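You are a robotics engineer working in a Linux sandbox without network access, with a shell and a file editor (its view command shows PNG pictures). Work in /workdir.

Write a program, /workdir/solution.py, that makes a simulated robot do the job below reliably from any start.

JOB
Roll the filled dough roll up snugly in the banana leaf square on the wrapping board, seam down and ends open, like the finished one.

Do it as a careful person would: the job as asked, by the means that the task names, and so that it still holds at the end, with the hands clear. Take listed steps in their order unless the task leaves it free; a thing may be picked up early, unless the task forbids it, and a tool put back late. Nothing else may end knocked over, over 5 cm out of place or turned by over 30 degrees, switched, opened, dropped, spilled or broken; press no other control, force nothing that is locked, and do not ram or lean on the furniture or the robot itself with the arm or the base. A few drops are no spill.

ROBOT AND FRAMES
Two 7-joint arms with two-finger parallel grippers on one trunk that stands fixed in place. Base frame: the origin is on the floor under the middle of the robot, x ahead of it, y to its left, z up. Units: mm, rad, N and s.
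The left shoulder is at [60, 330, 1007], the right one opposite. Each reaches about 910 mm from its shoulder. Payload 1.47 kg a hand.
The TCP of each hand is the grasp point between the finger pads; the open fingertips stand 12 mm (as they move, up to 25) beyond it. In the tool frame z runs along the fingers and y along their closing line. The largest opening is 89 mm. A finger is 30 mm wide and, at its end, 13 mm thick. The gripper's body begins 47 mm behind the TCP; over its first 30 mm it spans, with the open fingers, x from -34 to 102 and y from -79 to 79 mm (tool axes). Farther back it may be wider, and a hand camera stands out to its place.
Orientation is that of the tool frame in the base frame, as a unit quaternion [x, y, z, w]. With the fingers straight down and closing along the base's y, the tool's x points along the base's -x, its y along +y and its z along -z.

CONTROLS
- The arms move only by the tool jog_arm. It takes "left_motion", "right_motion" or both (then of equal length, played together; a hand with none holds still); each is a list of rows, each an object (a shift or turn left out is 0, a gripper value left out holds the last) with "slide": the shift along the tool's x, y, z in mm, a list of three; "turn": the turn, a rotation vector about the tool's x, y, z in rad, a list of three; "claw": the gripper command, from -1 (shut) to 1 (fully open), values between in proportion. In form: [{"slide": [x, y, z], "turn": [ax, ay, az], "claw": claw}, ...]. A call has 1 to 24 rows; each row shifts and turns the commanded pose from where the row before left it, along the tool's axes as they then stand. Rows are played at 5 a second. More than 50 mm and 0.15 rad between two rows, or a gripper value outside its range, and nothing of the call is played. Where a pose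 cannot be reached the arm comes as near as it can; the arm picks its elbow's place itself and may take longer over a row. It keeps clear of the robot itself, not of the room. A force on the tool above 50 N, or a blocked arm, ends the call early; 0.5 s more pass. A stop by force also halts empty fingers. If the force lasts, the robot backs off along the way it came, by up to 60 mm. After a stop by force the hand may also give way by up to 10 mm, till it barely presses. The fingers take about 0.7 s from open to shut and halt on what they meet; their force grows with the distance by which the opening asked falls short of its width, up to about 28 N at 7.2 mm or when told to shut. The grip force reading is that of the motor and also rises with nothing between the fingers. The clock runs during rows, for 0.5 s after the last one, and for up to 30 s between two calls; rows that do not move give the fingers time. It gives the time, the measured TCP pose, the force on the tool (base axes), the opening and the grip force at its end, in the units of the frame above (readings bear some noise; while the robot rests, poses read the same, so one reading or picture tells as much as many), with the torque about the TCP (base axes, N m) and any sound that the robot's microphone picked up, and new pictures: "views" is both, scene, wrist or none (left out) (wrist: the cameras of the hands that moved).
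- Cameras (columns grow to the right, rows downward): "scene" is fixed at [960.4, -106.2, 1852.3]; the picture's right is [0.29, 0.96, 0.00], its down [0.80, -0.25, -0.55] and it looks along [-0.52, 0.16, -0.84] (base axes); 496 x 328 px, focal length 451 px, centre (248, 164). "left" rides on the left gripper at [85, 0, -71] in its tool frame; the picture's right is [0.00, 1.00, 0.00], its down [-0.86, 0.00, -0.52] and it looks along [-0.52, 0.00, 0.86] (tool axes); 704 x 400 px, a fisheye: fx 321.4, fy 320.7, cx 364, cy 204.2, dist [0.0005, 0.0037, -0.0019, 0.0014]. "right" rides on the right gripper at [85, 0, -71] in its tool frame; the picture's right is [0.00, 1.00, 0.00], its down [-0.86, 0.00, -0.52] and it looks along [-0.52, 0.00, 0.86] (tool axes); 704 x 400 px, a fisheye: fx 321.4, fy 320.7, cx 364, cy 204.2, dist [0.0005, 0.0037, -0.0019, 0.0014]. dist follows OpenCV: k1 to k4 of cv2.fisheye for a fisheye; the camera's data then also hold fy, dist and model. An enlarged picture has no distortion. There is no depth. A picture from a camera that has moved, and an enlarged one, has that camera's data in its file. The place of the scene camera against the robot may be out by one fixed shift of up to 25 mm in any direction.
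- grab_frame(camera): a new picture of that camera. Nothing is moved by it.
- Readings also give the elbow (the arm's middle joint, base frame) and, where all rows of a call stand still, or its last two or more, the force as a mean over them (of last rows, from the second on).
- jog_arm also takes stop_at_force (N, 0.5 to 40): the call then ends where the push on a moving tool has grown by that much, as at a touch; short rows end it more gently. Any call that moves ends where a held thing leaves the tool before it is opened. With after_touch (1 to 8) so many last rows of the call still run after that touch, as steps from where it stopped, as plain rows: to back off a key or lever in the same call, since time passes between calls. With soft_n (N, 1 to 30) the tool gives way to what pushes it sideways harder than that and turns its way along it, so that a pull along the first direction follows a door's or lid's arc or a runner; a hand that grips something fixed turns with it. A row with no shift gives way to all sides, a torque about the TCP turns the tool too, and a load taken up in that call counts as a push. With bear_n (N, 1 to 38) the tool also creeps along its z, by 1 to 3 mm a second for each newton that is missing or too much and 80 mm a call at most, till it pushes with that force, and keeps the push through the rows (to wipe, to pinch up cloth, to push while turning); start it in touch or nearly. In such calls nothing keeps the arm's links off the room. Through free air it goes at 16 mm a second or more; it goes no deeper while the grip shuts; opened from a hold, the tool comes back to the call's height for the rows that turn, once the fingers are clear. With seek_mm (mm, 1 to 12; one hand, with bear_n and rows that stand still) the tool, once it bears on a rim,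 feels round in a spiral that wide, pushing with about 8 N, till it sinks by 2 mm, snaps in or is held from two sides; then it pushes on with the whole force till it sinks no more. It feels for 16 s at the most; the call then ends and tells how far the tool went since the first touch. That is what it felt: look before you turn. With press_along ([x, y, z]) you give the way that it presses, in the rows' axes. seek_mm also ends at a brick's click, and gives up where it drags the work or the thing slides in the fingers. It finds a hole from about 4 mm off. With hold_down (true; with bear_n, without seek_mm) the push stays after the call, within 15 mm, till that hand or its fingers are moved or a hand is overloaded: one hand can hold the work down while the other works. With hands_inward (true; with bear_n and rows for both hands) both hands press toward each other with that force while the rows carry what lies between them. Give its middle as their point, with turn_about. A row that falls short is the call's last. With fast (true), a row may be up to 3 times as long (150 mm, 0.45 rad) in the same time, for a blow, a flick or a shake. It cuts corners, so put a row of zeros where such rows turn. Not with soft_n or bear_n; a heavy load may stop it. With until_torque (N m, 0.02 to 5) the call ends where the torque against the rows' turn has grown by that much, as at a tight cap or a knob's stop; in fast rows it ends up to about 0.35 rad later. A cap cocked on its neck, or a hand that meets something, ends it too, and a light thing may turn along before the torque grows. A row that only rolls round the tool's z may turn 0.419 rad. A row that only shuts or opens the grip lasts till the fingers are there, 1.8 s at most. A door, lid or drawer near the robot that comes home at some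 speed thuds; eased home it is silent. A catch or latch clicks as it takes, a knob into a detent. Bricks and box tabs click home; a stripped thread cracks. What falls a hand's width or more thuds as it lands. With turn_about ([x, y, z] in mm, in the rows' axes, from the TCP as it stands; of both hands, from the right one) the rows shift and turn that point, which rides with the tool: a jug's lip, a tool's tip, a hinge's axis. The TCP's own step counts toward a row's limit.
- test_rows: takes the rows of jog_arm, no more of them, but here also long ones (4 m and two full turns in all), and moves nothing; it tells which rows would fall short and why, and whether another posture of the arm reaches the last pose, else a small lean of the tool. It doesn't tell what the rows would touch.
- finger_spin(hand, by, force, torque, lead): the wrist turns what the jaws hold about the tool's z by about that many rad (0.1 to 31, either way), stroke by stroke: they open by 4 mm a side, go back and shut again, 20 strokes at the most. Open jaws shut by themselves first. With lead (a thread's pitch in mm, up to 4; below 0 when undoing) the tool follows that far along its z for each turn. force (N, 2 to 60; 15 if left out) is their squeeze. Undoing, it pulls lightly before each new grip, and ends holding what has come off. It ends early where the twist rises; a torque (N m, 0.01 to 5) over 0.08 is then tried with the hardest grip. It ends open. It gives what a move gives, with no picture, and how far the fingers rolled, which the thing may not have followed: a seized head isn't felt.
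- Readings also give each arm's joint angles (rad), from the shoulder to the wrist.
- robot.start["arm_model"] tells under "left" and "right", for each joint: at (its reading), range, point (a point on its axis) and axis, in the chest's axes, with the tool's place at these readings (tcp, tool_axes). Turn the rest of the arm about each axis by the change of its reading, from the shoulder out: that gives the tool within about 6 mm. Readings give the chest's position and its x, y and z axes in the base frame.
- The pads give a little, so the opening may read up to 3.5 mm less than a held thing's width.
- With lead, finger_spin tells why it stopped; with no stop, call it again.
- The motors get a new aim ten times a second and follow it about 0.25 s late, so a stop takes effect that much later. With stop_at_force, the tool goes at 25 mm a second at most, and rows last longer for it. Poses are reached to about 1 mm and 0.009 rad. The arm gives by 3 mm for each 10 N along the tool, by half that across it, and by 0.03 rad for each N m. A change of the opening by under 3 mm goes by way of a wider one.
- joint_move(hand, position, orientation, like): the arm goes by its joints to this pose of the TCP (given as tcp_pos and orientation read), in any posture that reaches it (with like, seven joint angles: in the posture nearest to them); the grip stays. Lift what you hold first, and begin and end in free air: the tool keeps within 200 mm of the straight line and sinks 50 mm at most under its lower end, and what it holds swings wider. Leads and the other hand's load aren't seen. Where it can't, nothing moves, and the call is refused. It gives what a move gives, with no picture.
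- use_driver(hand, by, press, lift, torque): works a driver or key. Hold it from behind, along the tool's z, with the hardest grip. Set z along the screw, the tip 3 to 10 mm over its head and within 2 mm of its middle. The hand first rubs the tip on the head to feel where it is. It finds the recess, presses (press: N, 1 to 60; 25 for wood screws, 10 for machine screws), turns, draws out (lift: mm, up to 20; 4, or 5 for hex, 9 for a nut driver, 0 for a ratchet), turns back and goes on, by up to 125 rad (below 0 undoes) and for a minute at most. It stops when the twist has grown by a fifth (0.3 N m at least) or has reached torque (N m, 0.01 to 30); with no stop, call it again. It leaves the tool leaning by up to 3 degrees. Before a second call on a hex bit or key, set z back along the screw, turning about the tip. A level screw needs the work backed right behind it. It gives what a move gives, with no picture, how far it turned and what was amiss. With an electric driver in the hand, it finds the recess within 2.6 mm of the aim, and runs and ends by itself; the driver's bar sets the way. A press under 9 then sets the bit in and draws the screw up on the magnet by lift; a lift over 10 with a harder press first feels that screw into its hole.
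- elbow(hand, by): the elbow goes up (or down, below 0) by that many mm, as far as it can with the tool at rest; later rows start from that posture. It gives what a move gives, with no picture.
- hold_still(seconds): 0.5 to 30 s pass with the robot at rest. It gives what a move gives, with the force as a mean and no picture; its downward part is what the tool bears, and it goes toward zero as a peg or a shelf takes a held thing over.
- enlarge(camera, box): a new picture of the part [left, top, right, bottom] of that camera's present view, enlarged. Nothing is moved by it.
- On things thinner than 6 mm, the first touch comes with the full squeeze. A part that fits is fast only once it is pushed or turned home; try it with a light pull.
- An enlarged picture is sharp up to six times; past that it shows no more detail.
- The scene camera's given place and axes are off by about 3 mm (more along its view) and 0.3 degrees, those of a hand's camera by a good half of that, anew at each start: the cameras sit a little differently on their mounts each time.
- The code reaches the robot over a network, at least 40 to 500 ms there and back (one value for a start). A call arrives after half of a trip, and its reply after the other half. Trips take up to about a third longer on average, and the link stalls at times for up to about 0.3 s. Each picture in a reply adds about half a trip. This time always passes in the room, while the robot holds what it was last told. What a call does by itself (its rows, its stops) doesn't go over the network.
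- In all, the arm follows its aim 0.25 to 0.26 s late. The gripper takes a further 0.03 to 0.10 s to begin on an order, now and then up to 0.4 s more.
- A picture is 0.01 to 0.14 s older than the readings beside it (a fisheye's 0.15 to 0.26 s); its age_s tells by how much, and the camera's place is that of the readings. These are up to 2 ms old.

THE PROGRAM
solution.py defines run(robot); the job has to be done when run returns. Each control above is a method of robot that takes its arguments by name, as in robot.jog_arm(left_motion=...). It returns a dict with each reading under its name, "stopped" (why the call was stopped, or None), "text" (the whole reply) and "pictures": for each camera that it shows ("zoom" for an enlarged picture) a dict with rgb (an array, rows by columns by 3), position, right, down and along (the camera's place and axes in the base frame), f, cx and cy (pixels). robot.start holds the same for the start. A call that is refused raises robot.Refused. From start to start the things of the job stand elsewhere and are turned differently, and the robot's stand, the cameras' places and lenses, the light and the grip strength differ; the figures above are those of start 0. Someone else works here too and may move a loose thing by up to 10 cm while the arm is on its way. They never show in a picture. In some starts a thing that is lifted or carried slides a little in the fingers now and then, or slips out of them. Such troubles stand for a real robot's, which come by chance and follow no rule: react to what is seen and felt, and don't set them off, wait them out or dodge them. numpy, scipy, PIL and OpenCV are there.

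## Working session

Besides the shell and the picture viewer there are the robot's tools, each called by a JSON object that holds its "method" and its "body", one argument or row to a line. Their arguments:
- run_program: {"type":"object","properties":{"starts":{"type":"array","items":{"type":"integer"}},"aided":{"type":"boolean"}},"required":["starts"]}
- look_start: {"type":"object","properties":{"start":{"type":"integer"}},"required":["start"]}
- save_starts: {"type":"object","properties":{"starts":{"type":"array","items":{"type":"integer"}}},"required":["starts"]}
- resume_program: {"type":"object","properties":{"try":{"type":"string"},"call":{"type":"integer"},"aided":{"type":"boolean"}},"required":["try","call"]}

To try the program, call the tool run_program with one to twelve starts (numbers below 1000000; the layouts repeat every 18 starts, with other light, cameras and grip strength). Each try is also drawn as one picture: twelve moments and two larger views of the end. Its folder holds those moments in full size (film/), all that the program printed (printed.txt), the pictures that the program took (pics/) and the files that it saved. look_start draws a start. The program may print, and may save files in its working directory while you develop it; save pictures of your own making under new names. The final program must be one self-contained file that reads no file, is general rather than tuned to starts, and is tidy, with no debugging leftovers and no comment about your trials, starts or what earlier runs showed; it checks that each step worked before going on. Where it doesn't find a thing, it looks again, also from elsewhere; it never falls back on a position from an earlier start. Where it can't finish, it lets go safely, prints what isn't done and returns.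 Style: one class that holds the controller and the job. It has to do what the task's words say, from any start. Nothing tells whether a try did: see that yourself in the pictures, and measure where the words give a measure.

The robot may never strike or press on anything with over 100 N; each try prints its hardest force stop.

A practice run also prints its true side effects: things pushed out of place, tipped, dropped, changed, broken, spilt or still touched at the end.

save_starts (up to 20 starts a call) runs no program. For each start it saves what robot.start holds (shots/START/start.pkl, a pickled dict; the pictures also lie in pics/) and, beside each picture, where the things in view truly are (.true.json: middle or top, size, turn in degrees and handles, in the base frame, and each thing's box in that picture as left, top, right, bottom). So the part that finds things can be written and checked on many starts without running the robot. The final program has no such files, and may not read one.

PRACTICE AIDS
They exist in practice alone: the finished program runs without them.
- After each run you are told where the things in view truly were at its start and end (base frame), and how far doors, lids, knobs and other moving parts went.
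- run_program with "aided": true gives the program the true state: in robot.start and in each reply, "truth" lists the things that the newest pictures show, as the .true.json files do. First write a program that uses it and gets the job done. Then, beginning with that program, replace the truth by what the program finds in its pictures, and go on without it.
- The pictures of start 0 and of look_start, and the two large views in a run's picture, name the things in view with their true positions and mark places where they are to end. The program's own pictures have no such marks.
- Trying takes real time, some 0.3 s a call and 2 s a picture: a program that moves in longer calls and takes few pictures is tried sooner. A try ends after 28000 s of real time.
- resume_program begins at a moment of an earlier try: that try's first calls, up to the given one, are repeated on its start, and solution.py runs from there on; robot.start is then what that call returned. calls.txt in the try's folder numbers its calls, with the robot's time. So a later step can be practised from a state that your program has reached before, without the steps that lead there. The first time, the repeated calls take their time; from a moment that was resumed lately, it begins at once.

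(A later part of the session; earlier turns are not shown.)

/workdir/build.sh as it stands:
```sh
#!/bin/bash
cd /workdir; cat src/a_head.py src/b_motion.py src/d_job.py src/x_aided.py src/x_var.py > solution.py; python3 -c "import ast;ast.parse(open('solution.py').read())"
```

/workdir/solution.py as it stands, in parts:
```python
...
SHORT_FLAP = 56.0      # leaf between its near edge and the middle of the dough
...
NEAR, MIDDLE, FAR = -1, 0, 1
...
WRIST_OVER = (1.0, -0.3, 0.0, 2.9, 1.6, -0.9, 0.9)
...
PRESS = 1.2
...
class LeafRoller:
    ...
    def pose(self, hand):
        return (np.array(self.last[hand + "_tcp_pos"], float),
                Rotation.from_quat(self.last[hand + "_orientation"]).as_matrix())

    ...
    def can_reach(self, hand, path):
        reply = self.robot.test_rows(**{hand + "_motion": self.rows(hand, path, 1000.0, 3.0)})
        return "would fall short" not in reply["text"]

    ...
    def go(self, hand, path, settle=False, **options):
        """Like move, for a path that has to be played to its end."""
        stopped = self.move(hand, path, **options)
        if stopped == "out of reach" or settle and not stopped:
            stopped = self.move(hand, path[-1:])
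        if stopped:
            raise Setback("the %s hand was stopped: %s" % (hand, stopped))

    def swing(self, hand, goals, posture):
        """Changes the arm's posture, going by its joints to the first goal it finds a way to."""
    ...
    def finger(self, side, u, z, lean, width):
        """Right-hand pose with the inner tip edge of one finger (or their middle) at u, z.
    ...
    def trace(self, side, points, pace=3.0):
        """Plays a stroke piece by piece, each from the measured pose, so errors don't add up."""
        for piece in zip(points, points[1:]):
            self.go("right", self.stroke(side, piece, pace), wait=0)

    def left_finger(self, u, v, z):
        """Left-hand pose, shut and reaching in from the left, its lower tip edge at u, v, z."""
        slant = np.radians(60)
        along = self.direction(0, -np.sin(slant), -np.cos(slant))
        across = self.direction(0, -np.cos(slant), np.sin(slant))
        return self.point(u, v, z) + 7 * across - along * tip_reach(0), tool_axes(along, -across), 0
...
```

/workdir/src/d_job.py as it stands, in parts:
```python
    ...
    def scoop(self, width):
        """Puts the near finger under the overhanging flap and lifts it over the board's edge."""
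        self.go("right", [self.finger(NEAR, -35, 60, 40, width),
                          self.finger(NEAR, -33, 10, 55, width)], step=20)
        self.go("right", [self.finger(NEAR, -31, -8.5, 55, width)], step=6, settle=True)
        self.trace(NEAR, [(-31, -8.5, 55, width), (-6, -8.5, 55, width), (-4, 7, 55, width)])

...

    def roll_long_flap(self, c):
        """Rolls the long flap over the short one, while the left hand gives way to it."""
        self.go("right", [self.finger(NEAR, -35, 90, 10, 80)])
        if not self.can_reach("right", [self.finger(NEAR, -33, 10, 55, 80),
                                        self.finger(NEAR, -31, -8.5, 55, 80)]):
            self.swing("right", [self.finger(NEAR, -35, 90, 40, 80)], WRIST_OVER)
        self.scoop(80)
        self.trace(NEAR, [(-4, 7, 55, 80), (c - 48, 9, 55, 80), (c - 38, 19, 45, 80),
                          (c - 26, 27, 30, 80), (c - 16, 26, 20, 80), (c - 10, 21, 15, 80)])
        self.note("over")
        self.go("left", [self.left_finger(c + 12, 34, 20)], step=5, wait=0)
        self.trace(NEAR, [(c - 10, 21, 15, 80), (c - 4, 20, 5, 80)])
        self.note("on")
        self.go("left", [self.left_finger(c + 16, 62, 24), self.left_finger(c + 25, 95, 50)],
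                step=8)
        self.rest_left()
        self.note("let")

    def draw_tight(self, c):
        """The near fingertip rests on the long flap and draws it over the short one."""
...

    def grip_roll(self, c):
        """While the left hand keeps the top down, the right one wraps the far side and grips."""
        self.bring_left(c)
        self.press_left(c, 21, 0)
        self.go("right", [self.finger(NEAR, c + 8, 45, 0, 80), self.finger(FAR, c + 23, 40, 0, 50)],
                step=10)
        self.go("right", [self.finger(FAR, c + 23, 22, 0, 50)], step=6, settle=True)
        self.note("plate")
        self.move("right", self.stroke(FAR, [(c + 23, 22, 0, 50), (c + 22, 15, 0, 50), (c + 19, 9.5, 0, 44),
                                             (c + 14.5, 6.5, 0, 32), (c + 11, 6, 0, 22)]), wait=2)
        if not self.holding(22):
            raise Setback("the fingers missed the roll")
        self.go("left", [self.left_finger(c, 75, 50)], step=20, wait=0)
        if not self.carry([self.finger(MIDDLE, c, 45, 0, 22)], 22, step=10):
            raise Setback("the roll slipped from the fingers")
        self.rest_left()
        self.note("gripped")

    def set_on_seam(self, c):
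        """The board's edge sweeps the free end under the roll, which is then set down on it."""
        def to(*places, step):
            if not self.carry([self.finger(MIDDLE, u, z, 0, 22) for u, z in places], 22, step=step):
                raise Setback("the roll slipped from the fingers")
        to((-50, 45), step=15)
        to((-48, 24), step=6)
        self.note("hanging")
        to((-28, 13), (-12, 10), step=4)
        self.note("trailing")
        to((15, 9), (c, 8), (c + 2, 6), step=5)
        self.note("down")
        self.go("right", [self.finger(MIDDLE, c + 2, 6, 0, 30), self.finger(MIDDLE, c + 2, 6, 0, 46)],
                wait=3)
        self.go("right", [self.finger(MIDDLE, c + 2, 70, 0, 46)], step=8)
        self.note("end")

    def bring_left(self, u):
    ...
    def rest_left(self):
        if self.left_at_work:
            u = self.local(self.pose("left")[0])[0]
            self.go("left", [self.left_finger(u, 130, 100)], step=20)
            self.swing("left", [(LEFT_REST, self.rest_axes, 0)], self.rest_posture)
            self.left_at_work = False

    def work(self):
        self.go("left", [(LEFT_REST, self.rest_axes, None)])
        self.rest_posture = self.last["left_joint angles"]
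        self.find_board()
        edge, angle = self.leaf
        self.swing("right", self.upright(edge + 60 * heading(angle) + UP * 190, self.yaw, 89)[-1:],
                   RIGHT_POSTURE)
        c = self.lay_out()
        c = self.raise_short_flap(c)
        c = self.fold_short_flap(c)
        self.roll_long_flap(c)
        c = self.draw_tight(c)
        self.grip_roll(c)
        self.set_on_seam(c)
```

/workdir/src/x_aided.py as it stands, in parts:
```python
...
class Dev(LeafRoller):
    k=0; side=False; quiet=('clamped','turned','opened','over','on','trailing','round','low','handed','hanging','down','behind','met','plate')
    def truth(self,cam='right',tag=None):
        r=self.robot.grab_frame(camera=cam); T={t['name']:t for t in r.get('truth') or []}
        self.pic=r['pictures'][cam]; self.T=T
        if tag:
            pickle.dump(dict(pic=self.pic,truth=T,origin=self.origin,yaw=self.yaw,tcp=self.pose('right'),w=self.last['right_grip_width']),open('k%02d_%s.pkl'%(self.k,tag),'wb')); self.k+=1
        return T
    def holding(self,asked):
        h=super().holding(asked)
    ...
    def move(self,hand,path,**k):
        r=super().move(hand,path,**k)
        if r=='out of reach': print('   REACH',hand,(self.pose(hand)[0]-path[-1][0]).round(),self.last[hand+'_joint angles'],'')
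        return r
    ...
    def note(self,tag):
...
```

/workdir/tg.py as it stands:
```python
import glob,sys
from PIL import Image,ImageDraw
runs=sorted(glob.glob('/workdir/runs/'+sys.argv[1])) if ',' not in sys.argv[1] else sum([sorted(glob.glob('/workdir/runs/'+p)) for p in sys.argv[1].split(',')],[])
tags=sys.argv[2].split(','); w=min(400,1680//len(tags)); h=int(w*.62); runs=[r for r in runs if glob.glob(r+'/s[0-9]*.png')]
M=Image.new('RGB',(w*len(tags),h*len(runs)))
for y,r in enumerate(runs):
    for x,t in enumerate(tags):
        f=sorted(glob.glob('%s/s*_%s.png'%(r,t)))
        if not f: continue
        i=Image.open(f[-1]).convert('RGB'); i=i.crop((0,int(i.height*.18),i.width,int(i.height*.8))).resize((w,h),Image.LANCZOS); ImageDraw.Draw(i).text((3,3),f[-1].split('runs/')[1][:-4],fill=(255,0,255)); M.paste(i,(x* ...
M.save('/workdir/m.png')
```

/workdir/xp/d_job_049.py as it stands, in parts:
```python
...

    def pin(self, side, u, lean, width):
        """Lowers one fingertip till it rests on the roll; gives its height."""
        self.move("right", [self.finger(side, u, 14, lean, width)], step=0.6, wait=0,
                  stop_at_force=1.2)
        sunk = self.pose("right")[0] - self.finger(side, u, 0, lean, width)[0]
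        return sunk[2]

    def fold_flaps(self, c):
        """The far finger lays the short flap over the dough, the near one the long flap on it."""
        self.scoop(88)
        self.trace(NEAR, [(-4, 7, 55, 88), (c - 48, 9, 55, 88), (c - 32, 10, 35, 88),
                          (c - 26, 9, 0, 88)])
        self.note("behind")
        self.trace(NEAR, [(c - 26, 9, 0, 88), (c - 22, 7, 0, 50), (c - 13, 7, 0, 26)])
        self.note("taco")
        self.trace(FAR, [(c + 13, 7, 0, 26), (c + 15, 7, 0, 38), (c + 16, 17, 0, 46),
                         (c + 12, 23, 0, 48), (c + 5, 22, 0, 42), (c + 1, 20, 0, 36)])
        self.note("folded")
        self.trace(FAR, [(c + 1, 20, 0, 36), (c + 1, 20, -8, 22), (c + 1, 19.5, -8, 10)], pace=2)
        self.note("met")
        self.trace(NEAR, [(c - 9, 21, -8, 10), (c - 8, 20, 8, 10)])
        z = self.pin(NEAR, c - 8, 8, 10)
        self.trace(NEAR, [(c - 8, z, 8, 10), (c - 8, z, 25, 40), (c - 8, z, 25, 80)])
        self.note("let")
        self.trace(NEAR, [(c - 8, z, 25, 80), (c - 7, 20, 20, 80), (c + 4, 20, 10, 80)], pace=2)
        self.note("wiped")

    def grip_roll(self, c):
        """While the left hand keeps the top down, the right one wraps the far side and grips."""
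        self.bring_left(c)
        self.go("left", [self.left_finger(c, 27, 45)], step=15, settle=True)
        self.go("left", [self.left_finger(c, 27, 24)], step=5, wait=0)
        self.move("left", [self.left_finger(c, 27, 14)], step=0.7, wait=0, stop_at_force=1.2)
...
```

View /workdir/m.png

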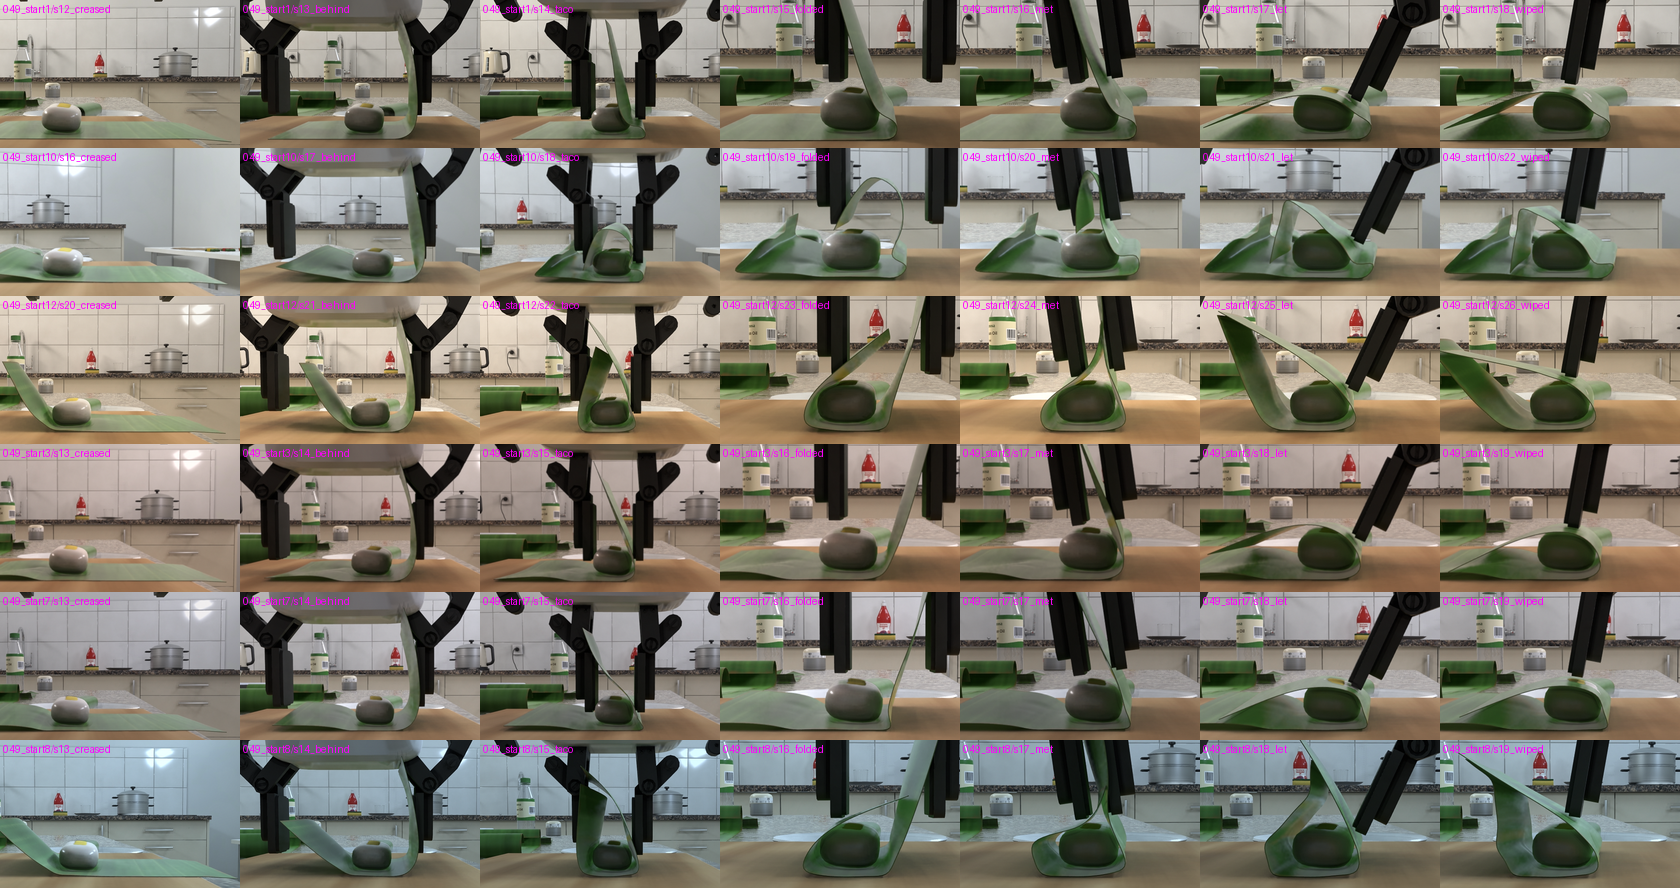

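```bash
cd /workdir; cp src/d_job.py xp/d_job_050.py; python3 - <<'E'
import re
s=open('src/d_job.py').read()
a=s.index('    def roll_long_flap'); b=s.index('    def grip_roll')
new='''    def pin(self, side, u, lean, width):
        """Lowers one fingertip till it rests on the roll; gives its height."""
        self.move("right", [self.finger(side, u, 14, lean, width)], step=0.6, wait=0,
                  stop_at_force=PRESS)
        return (self.pose("right")[0] - self.finger(side, u, 0, lean, width)[0])[2]

    def roll_long_flap(self, c):
        """The far finger takes over the short flap, and the near one lays the long flap on it."""
        self.go("right", [self.finger(NEAR, -35, 90, 10, 80)])
        if not self.can_reach("right", [self.finger(NEAR, -33, 10, 55, 80),
                                        self.finger(NEAR, -31, -8.5, 55, 80)]):
            self.swing("right", [self.finger(NEAR, -35, 90, 40, 80)], WRIST_OVER)
        self.scoop(80)
        self.trace(NEAR, [(-4, 7, 55, 80), (c - 48, 9, 55, 80), (c - 40, 14, 35, 62),
                          (c - 34, 16, 12, 39)])
        self.go("right", [self.finger(FAR, c + 4, 22, 12, 39)], step=2)
        z = self.pin(FAR, c + 4, 12, 39)
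        self.go("left", [self.left_finger(c + 10, 21, 24), self.left_finger(c + 10, 70, 40)], step=8)
        self.rest_left()
        self.note("taken")
        print('   z', z)
        self.trace(FAR, [(c + 4, z, 12, 39), (c + 4, z, 20, 28), (c + 4, z, 20, 23)], pace=2)
        self.note("side")
        self.trace(FAR, [(c + 4, z, 20, 23), (c + 4, z, 5, 22), (c + 4, z + 1, -8, 20)], pace=2)
        self.note("corner")
        self.trace(FAR, [(c + 4, z + 1, -8, 20), (c + 4, z + 1, -8, 9)], pace=2)
        self.note("met")
        self.trace(NEAR, [(c - 5, z + 2.3, -8, 9), (c - 4.5, z + 1.2, 8, 9), (c - 4, z + 1.2, 12, 40),
                          (c - 4, z + 1.2, 12, 80)])
        self.note("let")

'''
s=s[:a]+new+s[b:]
s=s.replace("        c = self.draw_tight(c)\n","")
s=s.replace('''        self.rest_left()
        self.note("gripped")''','''        self.go("left", [self.left_finger(c, 130, 100)], step=30, wait=0)''')
s=s.replace('''        self.go("right", [self.finger(MIDDLE, c + 2, 70, 0, 46)], step=8)
''','''        self.go("right", [self.finger(MIDDLE, c + 2, 70, 0, 46)], step=8)
        self.rest_left()
''')
s=s.replace('''        self.note("hanging")
''','').replace('''        self.note("trailing")
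''','').replace('''        self.note("down")
''','')
s=s.replace("self.finger(NEAR, c + 8, 45, 0, 80)","self.finger(NEAR, c - 4, 45, 12, 80)")
open('src/d_job.py','w').write(s)
E
cat > src/x_var.py <<'E'
VARIANTS={s:dict(SHORT_FLAP=a) for s,a in {1:53,3:55,12:57,10:53,7:55,8:57}.items()}
E
sed -i "s/quiet=('clamped',/quiet=('side','corner','clamped',/" src/x_aided.py; ./build.sh; python3 -c "import ast;ast.parse(open('solution.py').read())"
```

```text
(no output)
```

{"method": "run_program", "body": {
  "starts": [1,3,12,10,7,8],
  "aided": true
}}

```text
start 1: the program ran to its end; ended at 236 s after 134 calls; force stops 0; side effects: none; picture: runs/051_start1/film.png
truly, at the start (base frame, mm): banana leaf square middle [646.0, 17.0, 818.0]; filled dough roll middle [462.0, 147.0, 813.0], turned 34.0 degrees; blue saucer middle [463.0, 186.0, 808.0], turned 139.0 degrees; wrapping board middle [648.0, 19.0, 809.0], turned -41.0 degrees; starch tub lid middle [728.0, 233.0, 897.0], turned 135.0 degrees; steel mixing bowl middle [651.0, 438.0, 845.0], turned 135.0 degrees; starch tub middle [728.0, 233.0, 850.0], turned 135.0 degrees; finished leaf roll middle [817.0, -166.0, 815.0], turned -53.0 degrees; white saucer middle [817.0, -166.0, 808.0], turned 135.0 degrees
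truly, at the end (base frame, mm): banana leaf square middle [634.0, 5.0, 828.0]; filled dough roll middle [633.0, 7.0, 827.0], turned -41.0 degrees; wrapping board middle [648.0, 19.0, 809.0], turned -41.0 degrees; blue saucer middle [463.0, 185.0, 808.0], turned 139.0 degrees; starch tub lid middle [728.0, 233.0, 897.0], turned 135.0 degrees; starch tub middle [728.0, 233.0, 850.0], turned 135.0 degrees; finished leaf roll middle [817.0, -166.0, 815.0], turned -53.0 degrees; white saucer middle [817.0, -166.0, 808.0], turned 135.0 degrees; steel mixing bowl middle [651.0, 438.0, 845.0], turned 135.0 degrees; bean tub lid middle [824.0, 350.0, 897.0], turned 135.0 degrees; bean tub middle [824.0, 350.0, 850.0], turned 135.0 degrees
variant {'SHORT_FLAP': 53}
survey leaf [16.8  0.2  0. ] -0.2 dough [71.   1.7  9. ] 1
survey leaf [-18.8  -0.2   0. ] 0.2 dough [35.6  1.3  9. ] 1
   left z 18.2 [-0.1, -0.4, 0.5]
kept     t122 (-19 -56 -1) (87 -58 12) (-16 60 0) (90 56 3) top 29 | D [74.6  0.8  9. ] y1 t7 | tip [-0.1 -7.7 59.4] w 69.6 Fz -1.2 0.2
taken    t156 (27 -59 62) (92 -58 10) (26 55 63) (88 57 5) top 63 | D [75.2  0.1  9. ] y4 t6 | tip [40.  -7.7  8.4] w 38.7 Fz 0.9 0.8
   z 16.511910318905507
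let      t176 (45 -57 5) (105 -60 17) (52 58 8) (110 54 13) top 18 | D [73.9  1.6  9. ] y1 t7 | tip [70.4 -8.7 17.4] w 79.8 Fz -0.7 -0.4
   left z 18.6 [1.1, -0.4, -0.5]
end      t234 (51 -56 8) (106 -57 9) (50 59 7) (99 58 3) top 20 | D [76.1  2.1  9. ] y0 t9 | tip [53.5 -7.6 69.9] w 45.6 Fz 0.2 -0.4

start 3: the program ran to its end; ended at 213 s after 133 calls; force stops 0; side effects: none; picture: runs/051_start3/film.png
truly, at the start (base frame, mm): banana leaf square middle [662.0, -61.0, 818.0]; filled dough roll middle [514.0, 119.0, 813.0], turned 112.0 degrees; blue saucer middle [489.0, 130.0, 808.0], turned 115.0 degrees; wrapping board middle [664.0, -59.0, 809.0], turned -44.0 degrees; starch tub lid middle [728.0, 163.0, 897.0], turned 135.0 degrees
truly, at the end (base frame, mm): banana leaf square middle [631.0, -85.0, 829.0]; filled dough roll middle [650.0, -69.0, 827.0], turned -44.0 degrees; wrapping board middle [664.0, -59.0, 809.0], turned -44.0 degrees; blue saucer middle [489.0, 130.0, 808.0], turned 115.0 degrees; starch tub lid middle [728.0, 163.0, 897.0], turned 135.0 degrees; finished leaf roll middle [817.0, -237.0, 815.0], turned -53.0 degrees; white saucer middle [817.0, -237.0, 808.0], turned 135.0 degrees; starch tub middle [728.0, 163.0, 850.0], turned 135.0 degrees; steel mixing bowl middle [651.0, 368.0, 845.0], turned 135.0 degrees; bean tub lid middle [824.0, 279.0, 897.0], turned 135.0 degrees; bean tub middle [824.0, 279.0, 850.0], turned 135.0 degrees
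variant {'SHORT_FLAP': 55}
survey leaf [17.   0.3  0. ] -0.1 dough [71.7  1.1  9. ] 1
survey leaf [-19.4   1.3   0. ] 0.5 dough [35.6  2.5  9. ] 1
   left z 18.4 [0.0, -0.2, -0.3]
kept     t108 (-21 -49 -1) (87 -60 9) (-8 66 0) (92 55 8) top 29 | D [74.5  0.   9. ] y0 t2 | tip [ 0.8 -7.  59. ] w 69.6 Fz -0.9 -0.3
taken    t140 (28 -49 68) (89 -61 7) (28 64 57) (92 54 9) top 68 | D [75.2 -0.7  9. ] y0 t0 | tip [41.7 -9.2  7.5] w 39.5 Fz 0.4 0.6
   z 15.511910318905507
let      t158 (50 -55 18) (107 -64 30) (54 60 11) (111 60 36) top 36 | D [71.7  0.1  9. ] y-1 t1 | tip [71.7 -7.3 16.3] w 80.2 Fz 2.1 0.1
   left z 18.0 [0.4, -0.2, 1.1]
end      t212 (-2 -57 -1) (94 -52 20) (-6 57 -2) (94 62 6) top 26 | D [78.1  0.7  9. ] y0 t0 | tip [55.1 -7.4 69.9] w 45.6 Fz 0.6 -0.1

start 12: the program ran to its end; ended at 209 s after 134 calls; force stops 0; side effects: none; picture: runs/051_start12/film.png
truly, at the start (base frame, mm): banana leaf square middle [590.0, -64.0, 818.0]; filled dough roll middle [419.0, 151.0, 813.0], turned -136.0 degrees; steel mixing bowl middle [580.0, 368.0, 845.0], turned 135.0 degrees; starch tub lid middle [658.0, 163.0, 897.0], turned 135.0 degrees; starch tub middle [658.0, 163.0, 850.0], turned 135.0 degrees; blue saucer middle [388.0, 143.0, 808.0], turned 127.0 degrees; bean tub lid middle [753.0, 279.0, 897.0], turned 135.0 degrees; bean tub middle [753.0, 279.0, 850.0], turned 135.0 degrees; soup spoon middle [725.0, 456.0, 809.0], turned 139.0 degrees; wrapping board middle [592.0, -61.0, 809.0], turned -43.0 degrees
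truly, at the end (base frame, mm): banana leaf square middle [581.0, -82.0, 829.0]; filled dough roll middle [578.0, -75.0, 827.0], turned 133.0 degrees; wrapping board middle [592.0, -61.0, 809.0], turned -43.0 degrees; blue saucer middle [388.0, 143.0, 808.0], turned 127.0 degrees; finished leaf roll middle [746.0, -237.0, 815.0], turned -53.0 degrees; white saucer middle [746.0, -237.0, 808.0], turned 135.0 degrees; starch tub lid middle [658.0, 163.0, 897.0], turned 135.0 degrees; starch tub middle [658.0, 163.0, 850.0], turned 135.0 degrees; steel mixing bowl middle [580.0, 368.0, 845.0], turned 135.0 degrees; bean tub lid middle [753.0, 279.0, 897.0], turned 135.0 degrees; bean tub middle [753.0, 279.0, 850.0], turned 135.0 degrees
variant {'SHORT_FLAP': 57}
   hold? False 22 21.3 0.1 stopped in row 7 (right hand): the held thing left the tool; the commanded pose is now the measured one t 26.3
The dough is not in the hand; looking for it again.
survey leaf [16.5 -2.2  0. ] 1.2 dough [72.3 -2.   9. ] 9
survey leaf [17.3 -2.9  0. ] 1.4 dough [75.8 -2.9  9. ] 2
survey leaf [-19.4  -2.7   0. ] -0.4 dough [39.  -4.4  9. ] 0
   left z 18.2 [-1.1, 0.6, 0.4]
kept     t129 (-20 -61 -1) (86 -60 11) (-20 54 -1) (87 54 10) top 28 | D [72.2  1.   9. ] y1 t5 | tip [-2.4 -7.4 59.8] w 69.4 Fz 0.5 -0.1
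taken    t160 (23 -60 63) (86 -61 10) (23 55 62) (87 54 10) top 63 | D [72.2  1.   9. ] y1 t3 | tip [36.2 -7.6  8. ] w 39.1 Fz -0.2 0.6
   z 16.011910318905507
let      t178 (50 -60 8) (125 -60 14) (49 54 9) (126 54 20) top 21 | D [74.4  1.6  9. ] y2 t5 | tip [67.5 -7.  16.8] w 79.6 Fz -0.5 0.1
   left z 18.1 [0.4, -0.3, 1.3]
   hold? False 22 22.3 0.1 stopped in row 3 (right hand): the held thing left the tool; the commanded pose is now the measured one t 208.6
SETBACK the roll slipped from the fingers
fail     t208 (40 -57 16) (110 -65 9) (37 56 6) (121 50 14) top 27 | D [75.2  5.1  9. ] y-4 t2 | tip [50.3 -7.9 43.2] w 22.3 Fz 0.4 0.3

start 10: the program ran to its end; ended at 221 s after 151 calls; force stops 0; side effects: none; picture: runs/051_start10/film.png
truly, at the start (base frame, mm): banana leaf square middle [435.0, -150.0, 818.0]; filled dough roll middle [384.0, 150.0, 813.0], turned 57.0 degrees; wrapping board middle [438.0, -150.0, 809.0], turned -106.0 degrees; blue saucer middle [406.0, 137.0, 808.0], turned 89.0 degrees; finished leaf roll middle [410.0, -395.0, 815.0], turned -98.0 degrees; starch tub lid middle [630.0, -50.0, 897.0], turned 90.0 degrees; white saucer middle [410.0, -395.0, 808.0], turned 90.0 degrees; starch tub middle [630.0, -50.0, 850.0], turned 90.0 degrees
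truly, at the end (base frame, mm): banana leaf square middle [388.0, -138.0, 826.0]; filled dough roll middle [419.0, -149.0, 826.0], turned -105.0 degrees; wrapping board middle [438.0, -150.0, 809.0], turned -106.0 degrees; blue saucer middle [406.0, 137.0, 808.0], turned 89.0 degrees; starch tub lid middle [630.0, -50.0, 897.0], turned 90.0 degrees; starch tub middle [630.0, -50.0, 850.0], turned 90.0 degrees; finished leaf roll middle [410.0, -395.0, 815.0], turned -98.0 degrees; white saucer middle [410.0, -395.0, 808.0], turned 90.0 degrees; bean tub lid middle [780.0, -35.0, 897.0], turned 90.0 degrees; bean tub middle [780.0, -35.0, 850.0], turned 90.0 degrees
variant {'SHORT_FLAP': 53}
survey leaf [32.6 -1.3  0. ] -0.6 dough [68.1 -0.4  9. ] 0
survey leaf [33.1 -1.6  0. ] -0.3 dough [87.  -1.2  9. ] 0
survey leaf [-20.1  -1.3   0. ] -0.3 dough [33.9 -0.9  9. ] 0
   left z 17.8 [0.4, 0.4, -0.5]
kept     t122 (-17 -59 0) (87 -59 7) (-18 56 -1) (88 56 8) top 33 | D [73.3 -3.3  9. ] y2 t5 | tip [-0.1 -6.4 59.9] w 69.7 Fz -0.4 -0.8
taken    t153 (28 -58 65) (89 -59 9) (26 57 63) (89 55 3) top 65 | D [74.5 -3.9  9. ] y1 t1 | tip [40.9 -6.5  7.8] w 38.5 Fz -0.2 -0.8
   z 16.011910318905507
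let      t169 (45 -57 3) (118 -61 20) (49 57 8) (122 53 27) top 27 | D [70.1 -3.1  9. ] y-2 t5 | tip [70.3 -8.  16.5] w 79.9 Fz 1.2 0.3
   left z 17.9 [0.2, -0.1, 0.7]
end      t220 (-16 -58 -5) (107 -59 5) (-16 57 -9) (109 55 10) top 18 | D [76.5 -3.4  8. ] y1 t7 | tip [53.1 -8.3 70.4] w 46.6 Fz -0.4 -0.6

start 7: the program ran to its end; ended at 210 s after 150 calls; force stops 0; side effects: none; picture: runs/051_start7/film.png
truly, at the start (base frame, mm): banana leaf square middle [615.0, -92.0, 818.0]; filled dough roll middle [498.0, 108.0, 813.0], turned 114.0 degrees; blue saucer middle [455.0, 86.0, 808.0], turned 137.0 degrees; starch tub lid middle [693.0, 127.0, 897.0], turned 135.0 degrees; steel mixing bowl middle [615.0, 332.0, 845.0], turned 135.0 degrees; wrapping board middle [617.0, -90.0, 809.0], turned -42.0 degrees; starch tub middle [693.0, 127.0, 850.0], turned 135.0 degrees; bean tub lid middle [788.0, 244.0, 897.0], turned 135.0 degrees; bean tub middle [788.0, 244.0, 850.0], turned 135.0 degrees
truly, at the end (base frame, mm): banana leaf square middle [592.0, -118.0, 825.0]; filled dough roll middle [599.0, -106.0, 827.0], turned -41.0 degrees; blue saucer middle [449.0, 83.0, 808.0], turned 138.0 degrees; wrapping board middle [617.0, -90.0, 809.0], turned -42.0 degrees; starch tub lid middle [693.0, 127.0, 897.0], turned 135.0 degrees; finished leaf roll middle [781.0, -272.0, 815.0], turned -53.0 degrees; starch tub middle [693.0, 127.0, 850.0], turned 135.0 degrees; white saucer middle [781.0, -272.0, 808.0], turned 135.0 degrees; steel mixing bowl middle [615.0, 332.0, 845.0], turned 135.0 degrees; bean tub lid middle [788.0, 244.0, 897.0], turned 135.0 degrees; bean tub middle [788.0, 244.0, 850.0], turned 135.0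 degrees
variant {'SHORT_FLAP': 55}
survey leaf [-3.   1.9  0. ] -1.4 dough [75.8 -1.1  9. ] 1
survey leaf [-3.2  1.6  0. ] -1.2 dough [51.1  0.9  9. ] -1
survey leaf [-20.7   0.8   0. ] 0.2 dough [34.2  1.8  9. ] 1
   left z 18.2 [-0.3, 0.3, 0.8]
kept     t115 (-20 -56 -1) (86 -60 12) (-15 59 0) (90 54 4) top 30 | D [74.6  0.   9. ] y0 t6 | tip [ 0.6 -8.  60.3] w 70.1 Fz 0.0 0.5
taken    t145 (26 -54 67) (86 -60 10) (25 61 60) (90 54 10) top 67 | D [74.6  0.   9. ] y0 t3 | tip [40.  -8.7  8. ] w 39.4 Fz 0.4 0.2
   z 16.11191031890553
let      t159 (54 -58 14) (125 -62 15) (49 57 9) (128 52 23) top 25 | D [73.1  0.1  9. ] y-1 t7 | tip [71.2 -8.3 17.1] w 79.6 Fz 0.5 -0.3
   left z 17.7 [-0.6, 0.7, 0.0]
end      t210 (32 -64 8) (86 -54 13) (20 50 6) (84 63 5) top 21 | D [71.1  0.9  9. ] y1 t3 | tip [53.3 -8.6 69.8] w 45.9 Fz 0.0 0.3

start 8: the program ran to its end; ended at 252 s after 135 calls; force stops 0; side effects: none; picture: runs/051_start8/film.png
truly, at the start (base frame, mm): banana leaf square middle [445.0, -141.0, 818.0]; filled dough roll middle [481.0, 163.0, 813.0], turned -176.0 degrees; wrapping board middle [448.0, -142.0, 809.0], turned -94.0 degrees; blue saucer middle [494.0, 120.0, 808.0], turned 111.0 degrees; finished leaf roll middle [410.0, -395.0, 815.0], turned -98.0 degrees; white saucer middle [410.0, -395.0, 808.0], turned 90.0 degrees; starch tub lid middle [630.0, -50.0, 897.0], turned 90.0 degrees; starch tub middle [630.0, -50.0, 850.0], turned 90.0 degrees
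truly, at the end (base frame, mm): banana leaf square middle [400.0, -142.0, 829.0]; filled dough roll middle [427.0, -138.0, 827.0], turned 87.0 degrees; wrapping board middle [448.0, -142.0, 809.0], turned -94.0 degrees; blue saucer middle [493.0, 118.0, 808.0], turned 109.0 degrees; starch tub lid middle [632.0, -55.0, 897.0], turned 97.0 degrees; starch tub middle [632.0, -55.0, 850.0], turned 97.0 degrees; finished leaf roll middle [410.0, -395.0, 815.0], turned -98.0 degrees; white saucer middle [410.0, -395.0, 808.0], turned 90.0 degrees; steel mixing bowl middle [720.0, 150.0, 845.0], turned 90.0 degrees; bean tub lid middle [780.0, -35.0, 897.0], turned 90.0 degrees; bean tub middle [780.0, -35.0, 850.0], turned 90.0 degrees
variant {'SHORT_FLAP': 57}
survey leaf [17.   1.1  0. ] -0.6 dough [74.  -0.5  9. ] 2
survey leaf [-21.5   2.4   0. ] -0.6 dough [35.8  0.9  9. ] 2
   left z 18.4 [0.3, -0.2, 0.6]
kept     t127 (-20 -57 -1) (86 -62 10) (-16 58 0) (87 54 6) top 30 | D [71.8  0.5  9. ] y1 t2 | tip [-2.  -7.9 60.6] w 69.4 Fz -0.1 -0.6
taken    t166 (24 -57 64) (88 -61 8) (24 57 60) (87 54 7) top 64 | D [72.8  0.6  8. ] y1 t3 | tip [37.5 -8.4  7.2] w 38.9 Fz 0.6 0.4
   z 15.411910318905484
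let      t188 (44 -59 5) (115 -65 27) (52 56 12) (124 49 30) top 30 | D [70.9 -0.6  9. ] y-1 t0 | tip [67.7 -7.9 17. ] w 80.0 Fz 0.3 -0.1
   left z 18.1 [0.0, 0.3, 1.1]
end      t249 (11 -65 0) (99 -58 16) (9 51 7) (86 57 13) top 28 | D [73.8  1.7  9. ] y1 t14 | tip [50.3 -7.  68.9] w 46.2 Fz -0.3 0.1
```

```bash
cd /workdir; python3 tg.py '051*' taken,side,corner,met,let,end
```

```text
(no output)
```

View /workdir/m.png

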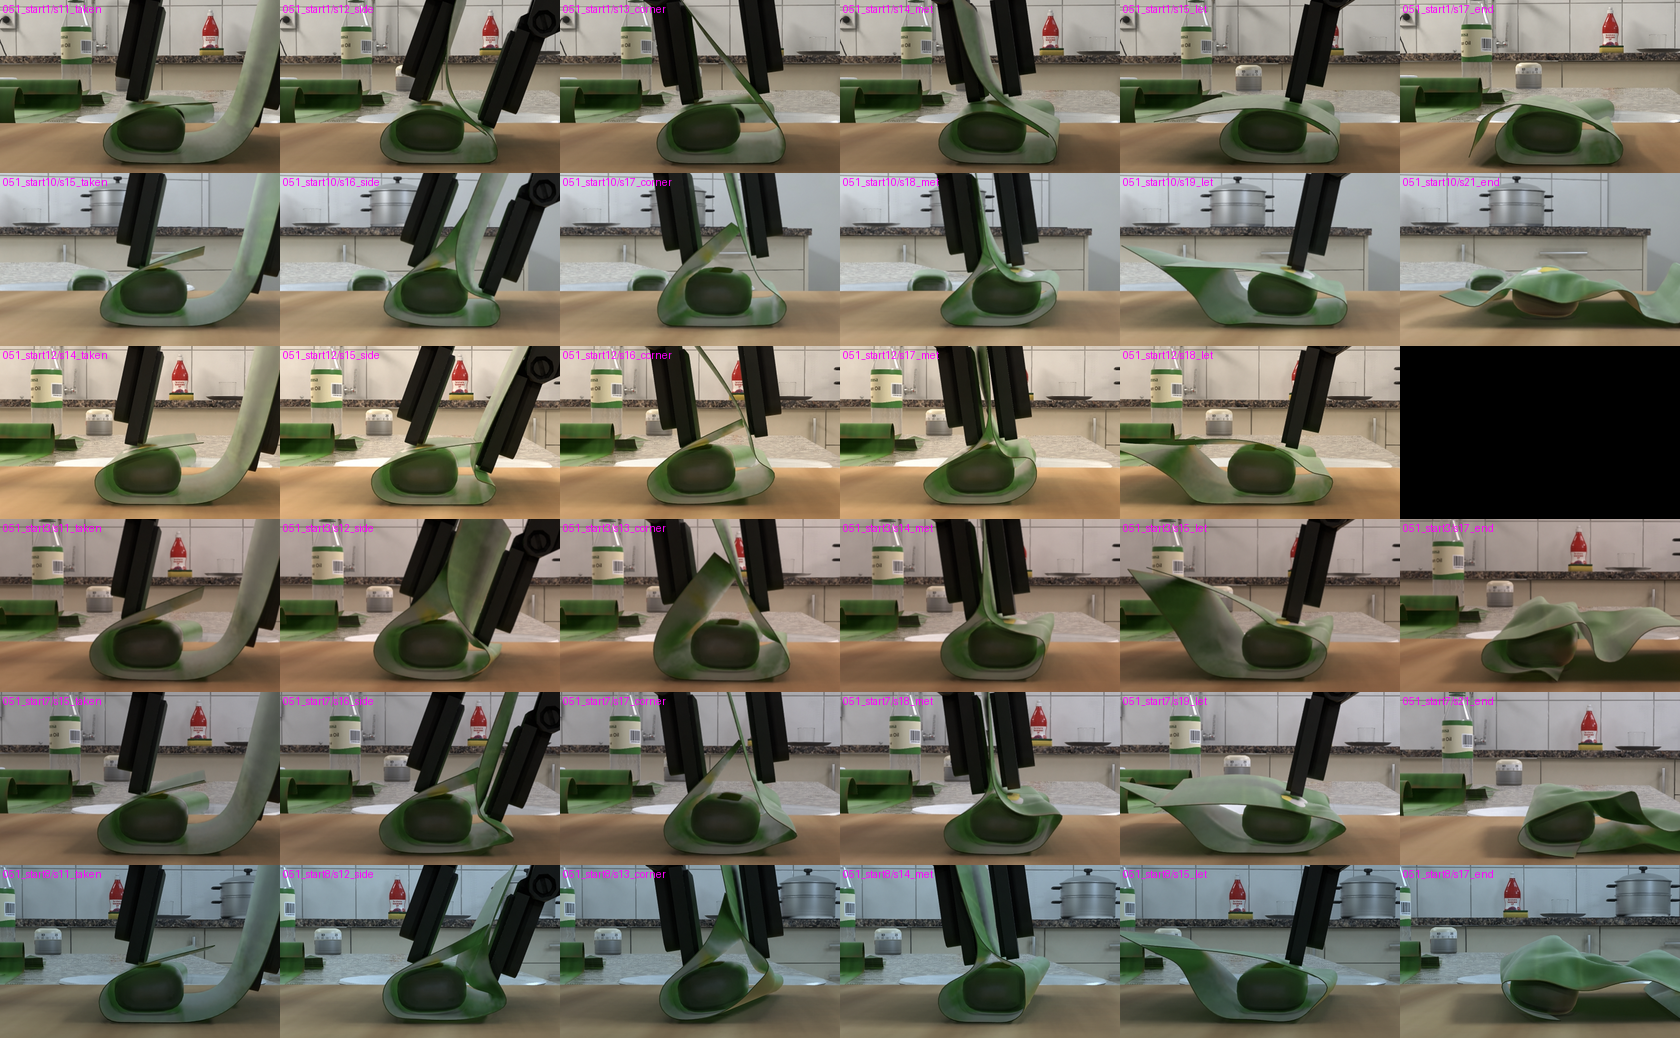

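```bash
cd /workdir; cp src/d_job.py xp/d_job_051.py; ls xp; for i in $(seq 1 23); do echo "== e$i: $(wc -l < e$i.py) lines"; grep -o "snap([^)]*)\|note([^)]*)\|look([^)]*)\|#.*" e$i.py | tr '\n' ' ' | cut -c1-260; echo; done; ls runs | sed 's/_start.*//' | uniq -c | tr '\n' ' '
```

```text
base.py
d_job_040.py
d_job_045.py
d_job_047.py
d_job_048.py
d_job_049.py
d_job_050.py
d_job_051.py
x1.py
x2.py
x3.py
x4.py
== e1: 20 lines
# look along the axis of the finished roll 

== e2: 20 lines
snap('start') snap('over') snap('down') snap('lift') snap('open') snap('away',scene=True) 

== e3: 15 lines
snap('start',a=30,rad=80) snap('touch',a=30,rad=80) snap('w%d'%w,a=30,rad=80) snap('up',a=30,rad=80,z=25) snap('up',a=30,rad=80,z=25,scene=True) snap('rel',a=30,rad=80,z=25,scene=True) 

== e4: 28 lines
# drag the leaf snap('start',a=10,rad=70) snap('ready',a=10,rad=70) snap('p%d'%i,a=10,rad=70) 

== e5: 13 lines
snap(t,a=40,rad=55) 

== e6: 27 lines
#b.test(h,[b.FP(40,60,0,24,0),b.FP(40,20,45,24,0),b.FP(40,30,60,24,0)]) #b.test(h,[b.FP(-10,60,0,24,0),b.FP(-10,10,-45,24,0),b.FP(-10,10,-70,24,0)]) # finger outline: touch bare board beyond the leaf # leaf on board # dough on leaf, pressed from the top snap('

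== e7: 11 lines
snap(t,a=45,rad=55) 

== e8: 32 lines
snap(t,a=40,rad=55) # friction: dough on leaf / leaf on board 

== e9: 13 lines
snap(t,a=0,rad=50) 

== e10: 6 lines
snap(t,a=30,rad=45) 

== e11: 7 lines
snap(t,a=-15,rad=55) 

== e12: 13 lines
snap(t,a=a,rad=rad,z=z) 

== e13: 18 lines
snap(t,a=a,rad=rad,z=z) 

== e14: 10 lines

== e15: 15 lines
snap(t,a=a,rad=rad,z=z) 

== e16: 21 lines
snap(t,a=a,rad=rad,z=z) 

== e17: 18 lines
snap(t,a=a,rad=rad,z=z) 

== e18: 17 lines
snap(t,a=a,rad=rad,z=z) 

== e19: 24 lines
snap(t,a=a,rad=rad,z=z) 

== e20: 25 lines
snap(t,a=c if a is None else a,rad=rad,z=z) 

== e21: 7 lines
snap(t,a=a,rad=rad,z=z) 

== e22: 25 lines
snap(t,a=c if a is None else a,rad=rad,z=z) 

== e23: 6 lines
snap(t,a=a,rad=rad,z=z) 

      1 002       1 003       1 004       1 005       1 006       1 007       1 008       1 009       1 010       1 011       1 012       1 013       1 014       1 015       1 016       1 017       1 018       1 019       1 020       1 021       1 022       1 023       1 024       1 025       1 026       1 027       1 028       1 029       1 030       1 031       1 032       1 033       2 034       2 035       1 036       2 037       2 038       2 039       2 040       1 041       1 042       1 043       1 044       6 045       8 046       7 047       8 048       6 049       6 050       6 051 
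```

```bash
cd /workdir; sed -n '/friction/,$p' e8.py; for r in runs/00[89]* runs/010*; do echo == $r; head -c 1200 $r/printed.txt; done; echo; cat e20.py | cut -c1-220
```

```text
    # friction: dough on leaf / leaf on board
    c=b.roll[0]
    b.go(h,[b.FP(c+8,90,0,0,0),b.FP(c+8,50,0,0,0),b.FP(c,24,0,0,0)],step=20,wait=2); 
    f0=np.array(robot.hold_still(seconds=1)['right_ft_force'])
    b.go(h,[b.FP(c,10,0,0,0)],step=1,stop_at_force=2); z=b.cur(h,0,0)[1]; print('touch',z); S('touch'); b.rep()
    b.go(h,[b.FP(c,z-3,0,0,0)],step=1,wait=2); print(b.B.T@(np.array(b.last['right_ft_force'])-f0))
    for k in range(1,6):
        b.go(h,[b.FP(c+3*k,z-3,0,0,0)],step=1,quiet=True); print(k,np.round(b.B.T@(np.array(b.last['right_ft_force'])-f0),2))
    S('drag'); b.rep()
    b.go(h,[b.FP(c+15,50,0,0,0)],step=10)
    b.go(h,[b.FP(90,50,0,0,0),b.FP(90,8,0,0,0)],step=20,wait=2)
    b.go(h,[b.FP(90,-5,0,0,0)],step=1,stop_at_force=2); z=b.cur(h,0,0)[1]; print('touch',z)
    b.go(h,[b.FP(90,z-3,0,0,0)],step=1,wait=2); print(b.B.T@(np.array(b.last['right_ft_force'])-f0))
    for k in range(1,6):
        b.go(h,[b.FP(90+3*k,z-3,0,0,0)],step=1,quiet=True); print(k,np.round(b.B.T@(np.array(b.last['right_ft_force'])-f0),2))
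    S('drag2'); b.rep()
    b.go(h,[b.FP(105,50,0,0,0)],step=10)
    b.go(h,[b.FP(160,50,0,0,0),b.FP(160,8,0,0,0)],step=20,wait=2)
    b.go(h,[b.FP(160,-5,0,0,0)],step=1,stop_at_force=2); z=b.cur(h,0,0)[1]; print('touch',z)
    b.go(h,[b.FP(160,z-3,0,0,0)],step=1,wait=2); print(b.B.T@(np.array(b.last['right_ft_force'])-f0))
    for k in range(1,5):
        b.go(h,[b.FP(160-3*k,z-3,0,0,0)],step=1,quiet=True); print(k,np.round(b.B.T@(np.array(b.last['right_ft_force'])-f0),2))
    b.go(h,[b.FP(150,50,0,0,0)],step=10)
== runs/008_start17
(np.float64(29.7), np.float64(5.1), np.float64(0.062268258788467236), 26.9)
 r t 71.2 err [ 0.4 -0.8  0.1] F [-1.2  0.2  0.5] w 26.9 g 7.3
 r t 72.8 err [-0.8 -0.3  0.6] F [ 0.6 -0.4 -0.3] w 26.3 g 7.5
 r t 74.7 err [0.2 0.1 1.1] F [-0.5 -0.1  0.3] w 26.2 g 6.3
 r t 76.0 err [-1.1 -0.5  2.5] F [-0.5  0.2 -0.7] w 26.2 g 6.1
(np.float64(29.5), np.float64(23.8), np.float64(44.00000000000001), 26.5)
 r t 78.4 err [-2.4 -0.5  3.1] F [ 0.2 -0.8 -0.1] w 30.2 g 0.0
 r t 81.0 err [-1.8  0.1  2.6] F [-0.1  0.1  0.2] w 37.9 g 0.2
 r t 83.0 err [-2.1  0.1  3. ] F [ 0.1 -0.1  0.4] w 49.4 g 0.0
 r t 84.7 err [-1.8  0.8  3.3] F [0.8 0.2 0.1] w 60.7 g 0.0
 r t 86.4 err [-2.2  0.3  4. ] F [-0.4 -0.1 -0.6] w 60.7 g 0.1
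 r t 88.4 err [-2.9 -0.6  4.4] F [0.2 0.1 0.2] w 60.7 g 0.0
 r t 90.3 err [-2.8  0.1  4. ] F [-0.7  0.   0.3] w 60.7 g 0.0
 r t 93.3 err [-3.  -0.6  5.1] F [ 0.6  0.1 -0.4] w 60.7 g 0.0
 LEAF (-20 -58 35) (114 -65 0) (120 50 0) (-16 57 32) top 35.0
 ROLL [38.6 -4.6  9. ] [72.0, 26.0, 17.0] yaw -44.0 tilt 4 [-1. 18.]
== runs/009_start17
TEST {'stopped': None, 'text': 'right hand would fall short: row 2, 3 (row 2: the arm is stretched; short by 4.0 mm and 0.052 rad; no clear posture reaches the last pose from here)', 'right hand would fall short': 'row 2, 3 (row 2: the arm is stretched; short by 4.0 mm and 0.052 rad; no clear posture reaches the last pose from here)'}
TEST {'stopped': None, 'text': 'every row is in reach', 'every row is in reach': ''}
 r t 39.9 err [-1.2 -2.3 -0.8] rot [-0.1  0.3 -0. ] F [-0.1  1.2  0. ] w 20.0 g 0.1
 r t 41.8 err [-0.1 -0.4 -0.2] rot [-0.1  0.2 -0. ] F [-0.4 -0.6  0.3] w 20.0 g 0.1
STOP stopped in row 17 (right hand): the force on the tool changed by as mu
touch 0 (np.float64(136.1), np.float64(0.5), np.float64(0.3175645620025339), 20.0)
[-0.03, 0.761, 0.813, 1.559, -0.604, 1.093, -1.422]
 r t 48.3 err [ 0.1 -0.4  0.2] rot [ 0.  -0.3 -0.1] F [-0.6 -0.1  0.1] w 20.0 g 0.0
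 r t 50.3 err [-0.2 -0.1  0.2] rot [ 0.  -0.3 -0.1] F [-0.5 -0.2  0.1] w 20.0 g 0.1
STOP stopped in row 18 (right hand): the force on the tool changed by as mu
touch 20 (np.float64(133.8), np.float64(2.1), np.float64(19.758741548892814), 20.0)
[0.325, 1.077, 0.675, 0.84, -0.583, 1.717, -1.536]
NOTE right hand out == runs/010_start17
 r t 40.0 err [-0.8 -3.  -0.7] rot [-0.   0.1 -0. ] F [-1.3  0.3  0.8] w 19.6 g 0.2
 r t 41.9 err [-0.3  0.2 -0.4] rot [-0.2  0.1  0.1] F [-0.4 -0.6  0.3] w 19.6 g 0.1
STOP stopped in row 14 (right hand): the force on the tool changed by as mu
touch -30 (np.float64(146.1), np.float64(4.0), np.float64(-29.761049995422116), 19.6)
[-0.045, 0.515, 0.595, 2.046, -0.571, 0.188, -1.401]
 r t 47.6 err [0.5 0.1 0.6] rot [-0.1 -0.3  0.3] F [ 0.1 -0.5  0.3] w 19.6 g 0.0
 r t 49.8 err [ 0.3  0.  -0.1] rot [ 0.2  0.1 -0.4] F [-0.5 -0.4  0.1] w 19.6 g 0.1
STOP stopped in row 12 (right hand): the force on the tool changed by as mu
touch -45 (np.float64(144.1), np.float64(6.3), np.float64(-44.811007282127825), 19.6)
[0.18, 0.478, 0.278, 2.229, -0.51, -0.321, -1.424]
 r t 56.0 err [ 0.5 -0.1  0.5] rot [ 0.2 -0.2  0.1] F [ 0.   0.4 -0.6] w 0.2 g 22.9
 r t 58.0 err [-0.7  0.1  0.1] rot [-0.1  0.1  0.1] F [-0.3  1.3 -0.4] w 0.2 g 22.8
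free [-0.78  0.07 -0.2 ]
 r t 62.2 err [0.4 0.4 3.2] rot [-0.3 -0.1  0.1] F [-1.5  0.1  4.7] w 0.2 g 23.1
press [-0.07 -0.64  4.6 ]
 r t 66.7 err [0.3 0.5 3.3] rot [-0.3  0.   0.2] F [-1.7 -0.1  4.5] w 0.2 g 22.6
leaf/board + [-1.34 -0.07  4.7 ]
 LEAF (-26 58 0) (-27 -56
def run(robot):
    b=Exp(robot); b.setup(C17); h='right'; F=dict(flip=True)
    def S(t,a=None,rad=55,z=18): b.snap(t,a=c if a is None else a,rad=rad,z=z); b.rep()
    b.go('left',[(np.array([330,520,1150.]),b.cmd['left'][1])],quiet=True)
    dragv2(b,-35,at=90,sg=-1)
    c=31
    fetch(b,c); towatch(b,40); b.rep(); c=b.roll[0]
    b.go(h,[b.FP(-52,60,-20,70,-1),b.FP(-50,10,-55,70,-1),b.FP(-48,-8.5,-55,70,-1)],step=20,quiet=True); b.fix(h)
    pts=[(-48,-8.5,-55,70),(-23,-8.5,-55,70),(-21,3,-55,70),(-12,9,-55,70),(c-35,9,-55,70),(c-28,8,-25,60,1),(c-24,2.5,0,46,1),(c-13.5,4.5,0,27),(c-11.5,4.5,0,23,1)]
    play(b,pts,-1,S,'a')
    c2=47; w=23
    b.go(h,[CP(b,c,6.5,0,w),CP(b,c2,6.5,0,w)],step=8,quiet=True)
    b.go(h,yawpath(CP(b,c2,6.5,0,w),-180,b.W(c2,0,0)),turn=.27,step=10,quiet=True)
    b.go(h,[CP(b,c2,4.5,0,w,**F)],wait=1); c=c2; S('yaw')
    play(b,[(c+11.5,4.5,0,w),(c+15,4.5,0,40),(c+16,6,0,70),(c+17,19,0,70),(c+12,23,0,70,1),(c+2,21.5,0,70),(c-5,19.5,0,70,1)],1,S,'w',**F)
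    c0=c; c=b.roll[0]
    topin(b,c+12); pin(b,c+11,26,17.5)
    b.go(h,[b.FP(c0-5,60,0,70,1,**F)],step=10,quiet=True); b.rep()
    b.go(h,[b.FP(-52,60,-20,80,-1,**F),b.FP(-50,10,-55,80,-1,**F),b.FP(-48,-8.5,-55,80,-1,**F)],step=20,quiet=True); b.fix(h)
    pts=[(-48,-8.5,-55,80),(-23,-8.5,-55,80),(-21,3,-55,80),(c-57,8,-55,80),(c-45,28,-45,80),(c-28,37,-30,80),(c-12,37,-20,80),(c-4,33,-20,80,1)]
    play(b,pts,-1,lambda t:b.rep(t),'b',**F)
    b.go('left',[holdpose(b,c+22,34,22),holdpose(b,c+40,90,45)],step=8,quiet=True); b.go('left',[holdpose(b,c+12,130,100)],step=20,quiet=True)
    towatch(b,c); S('left')
    pts=[(c-4,33,-20,80),(c+4,27,-15,80,1),(c+14,21,-15,80,1),(c+22,17,-15,80,1),(c+28,13,-15,80,1),(c+33,9,-15,80,1)]
    play(b,pts,-1,S,'c',**F)
```

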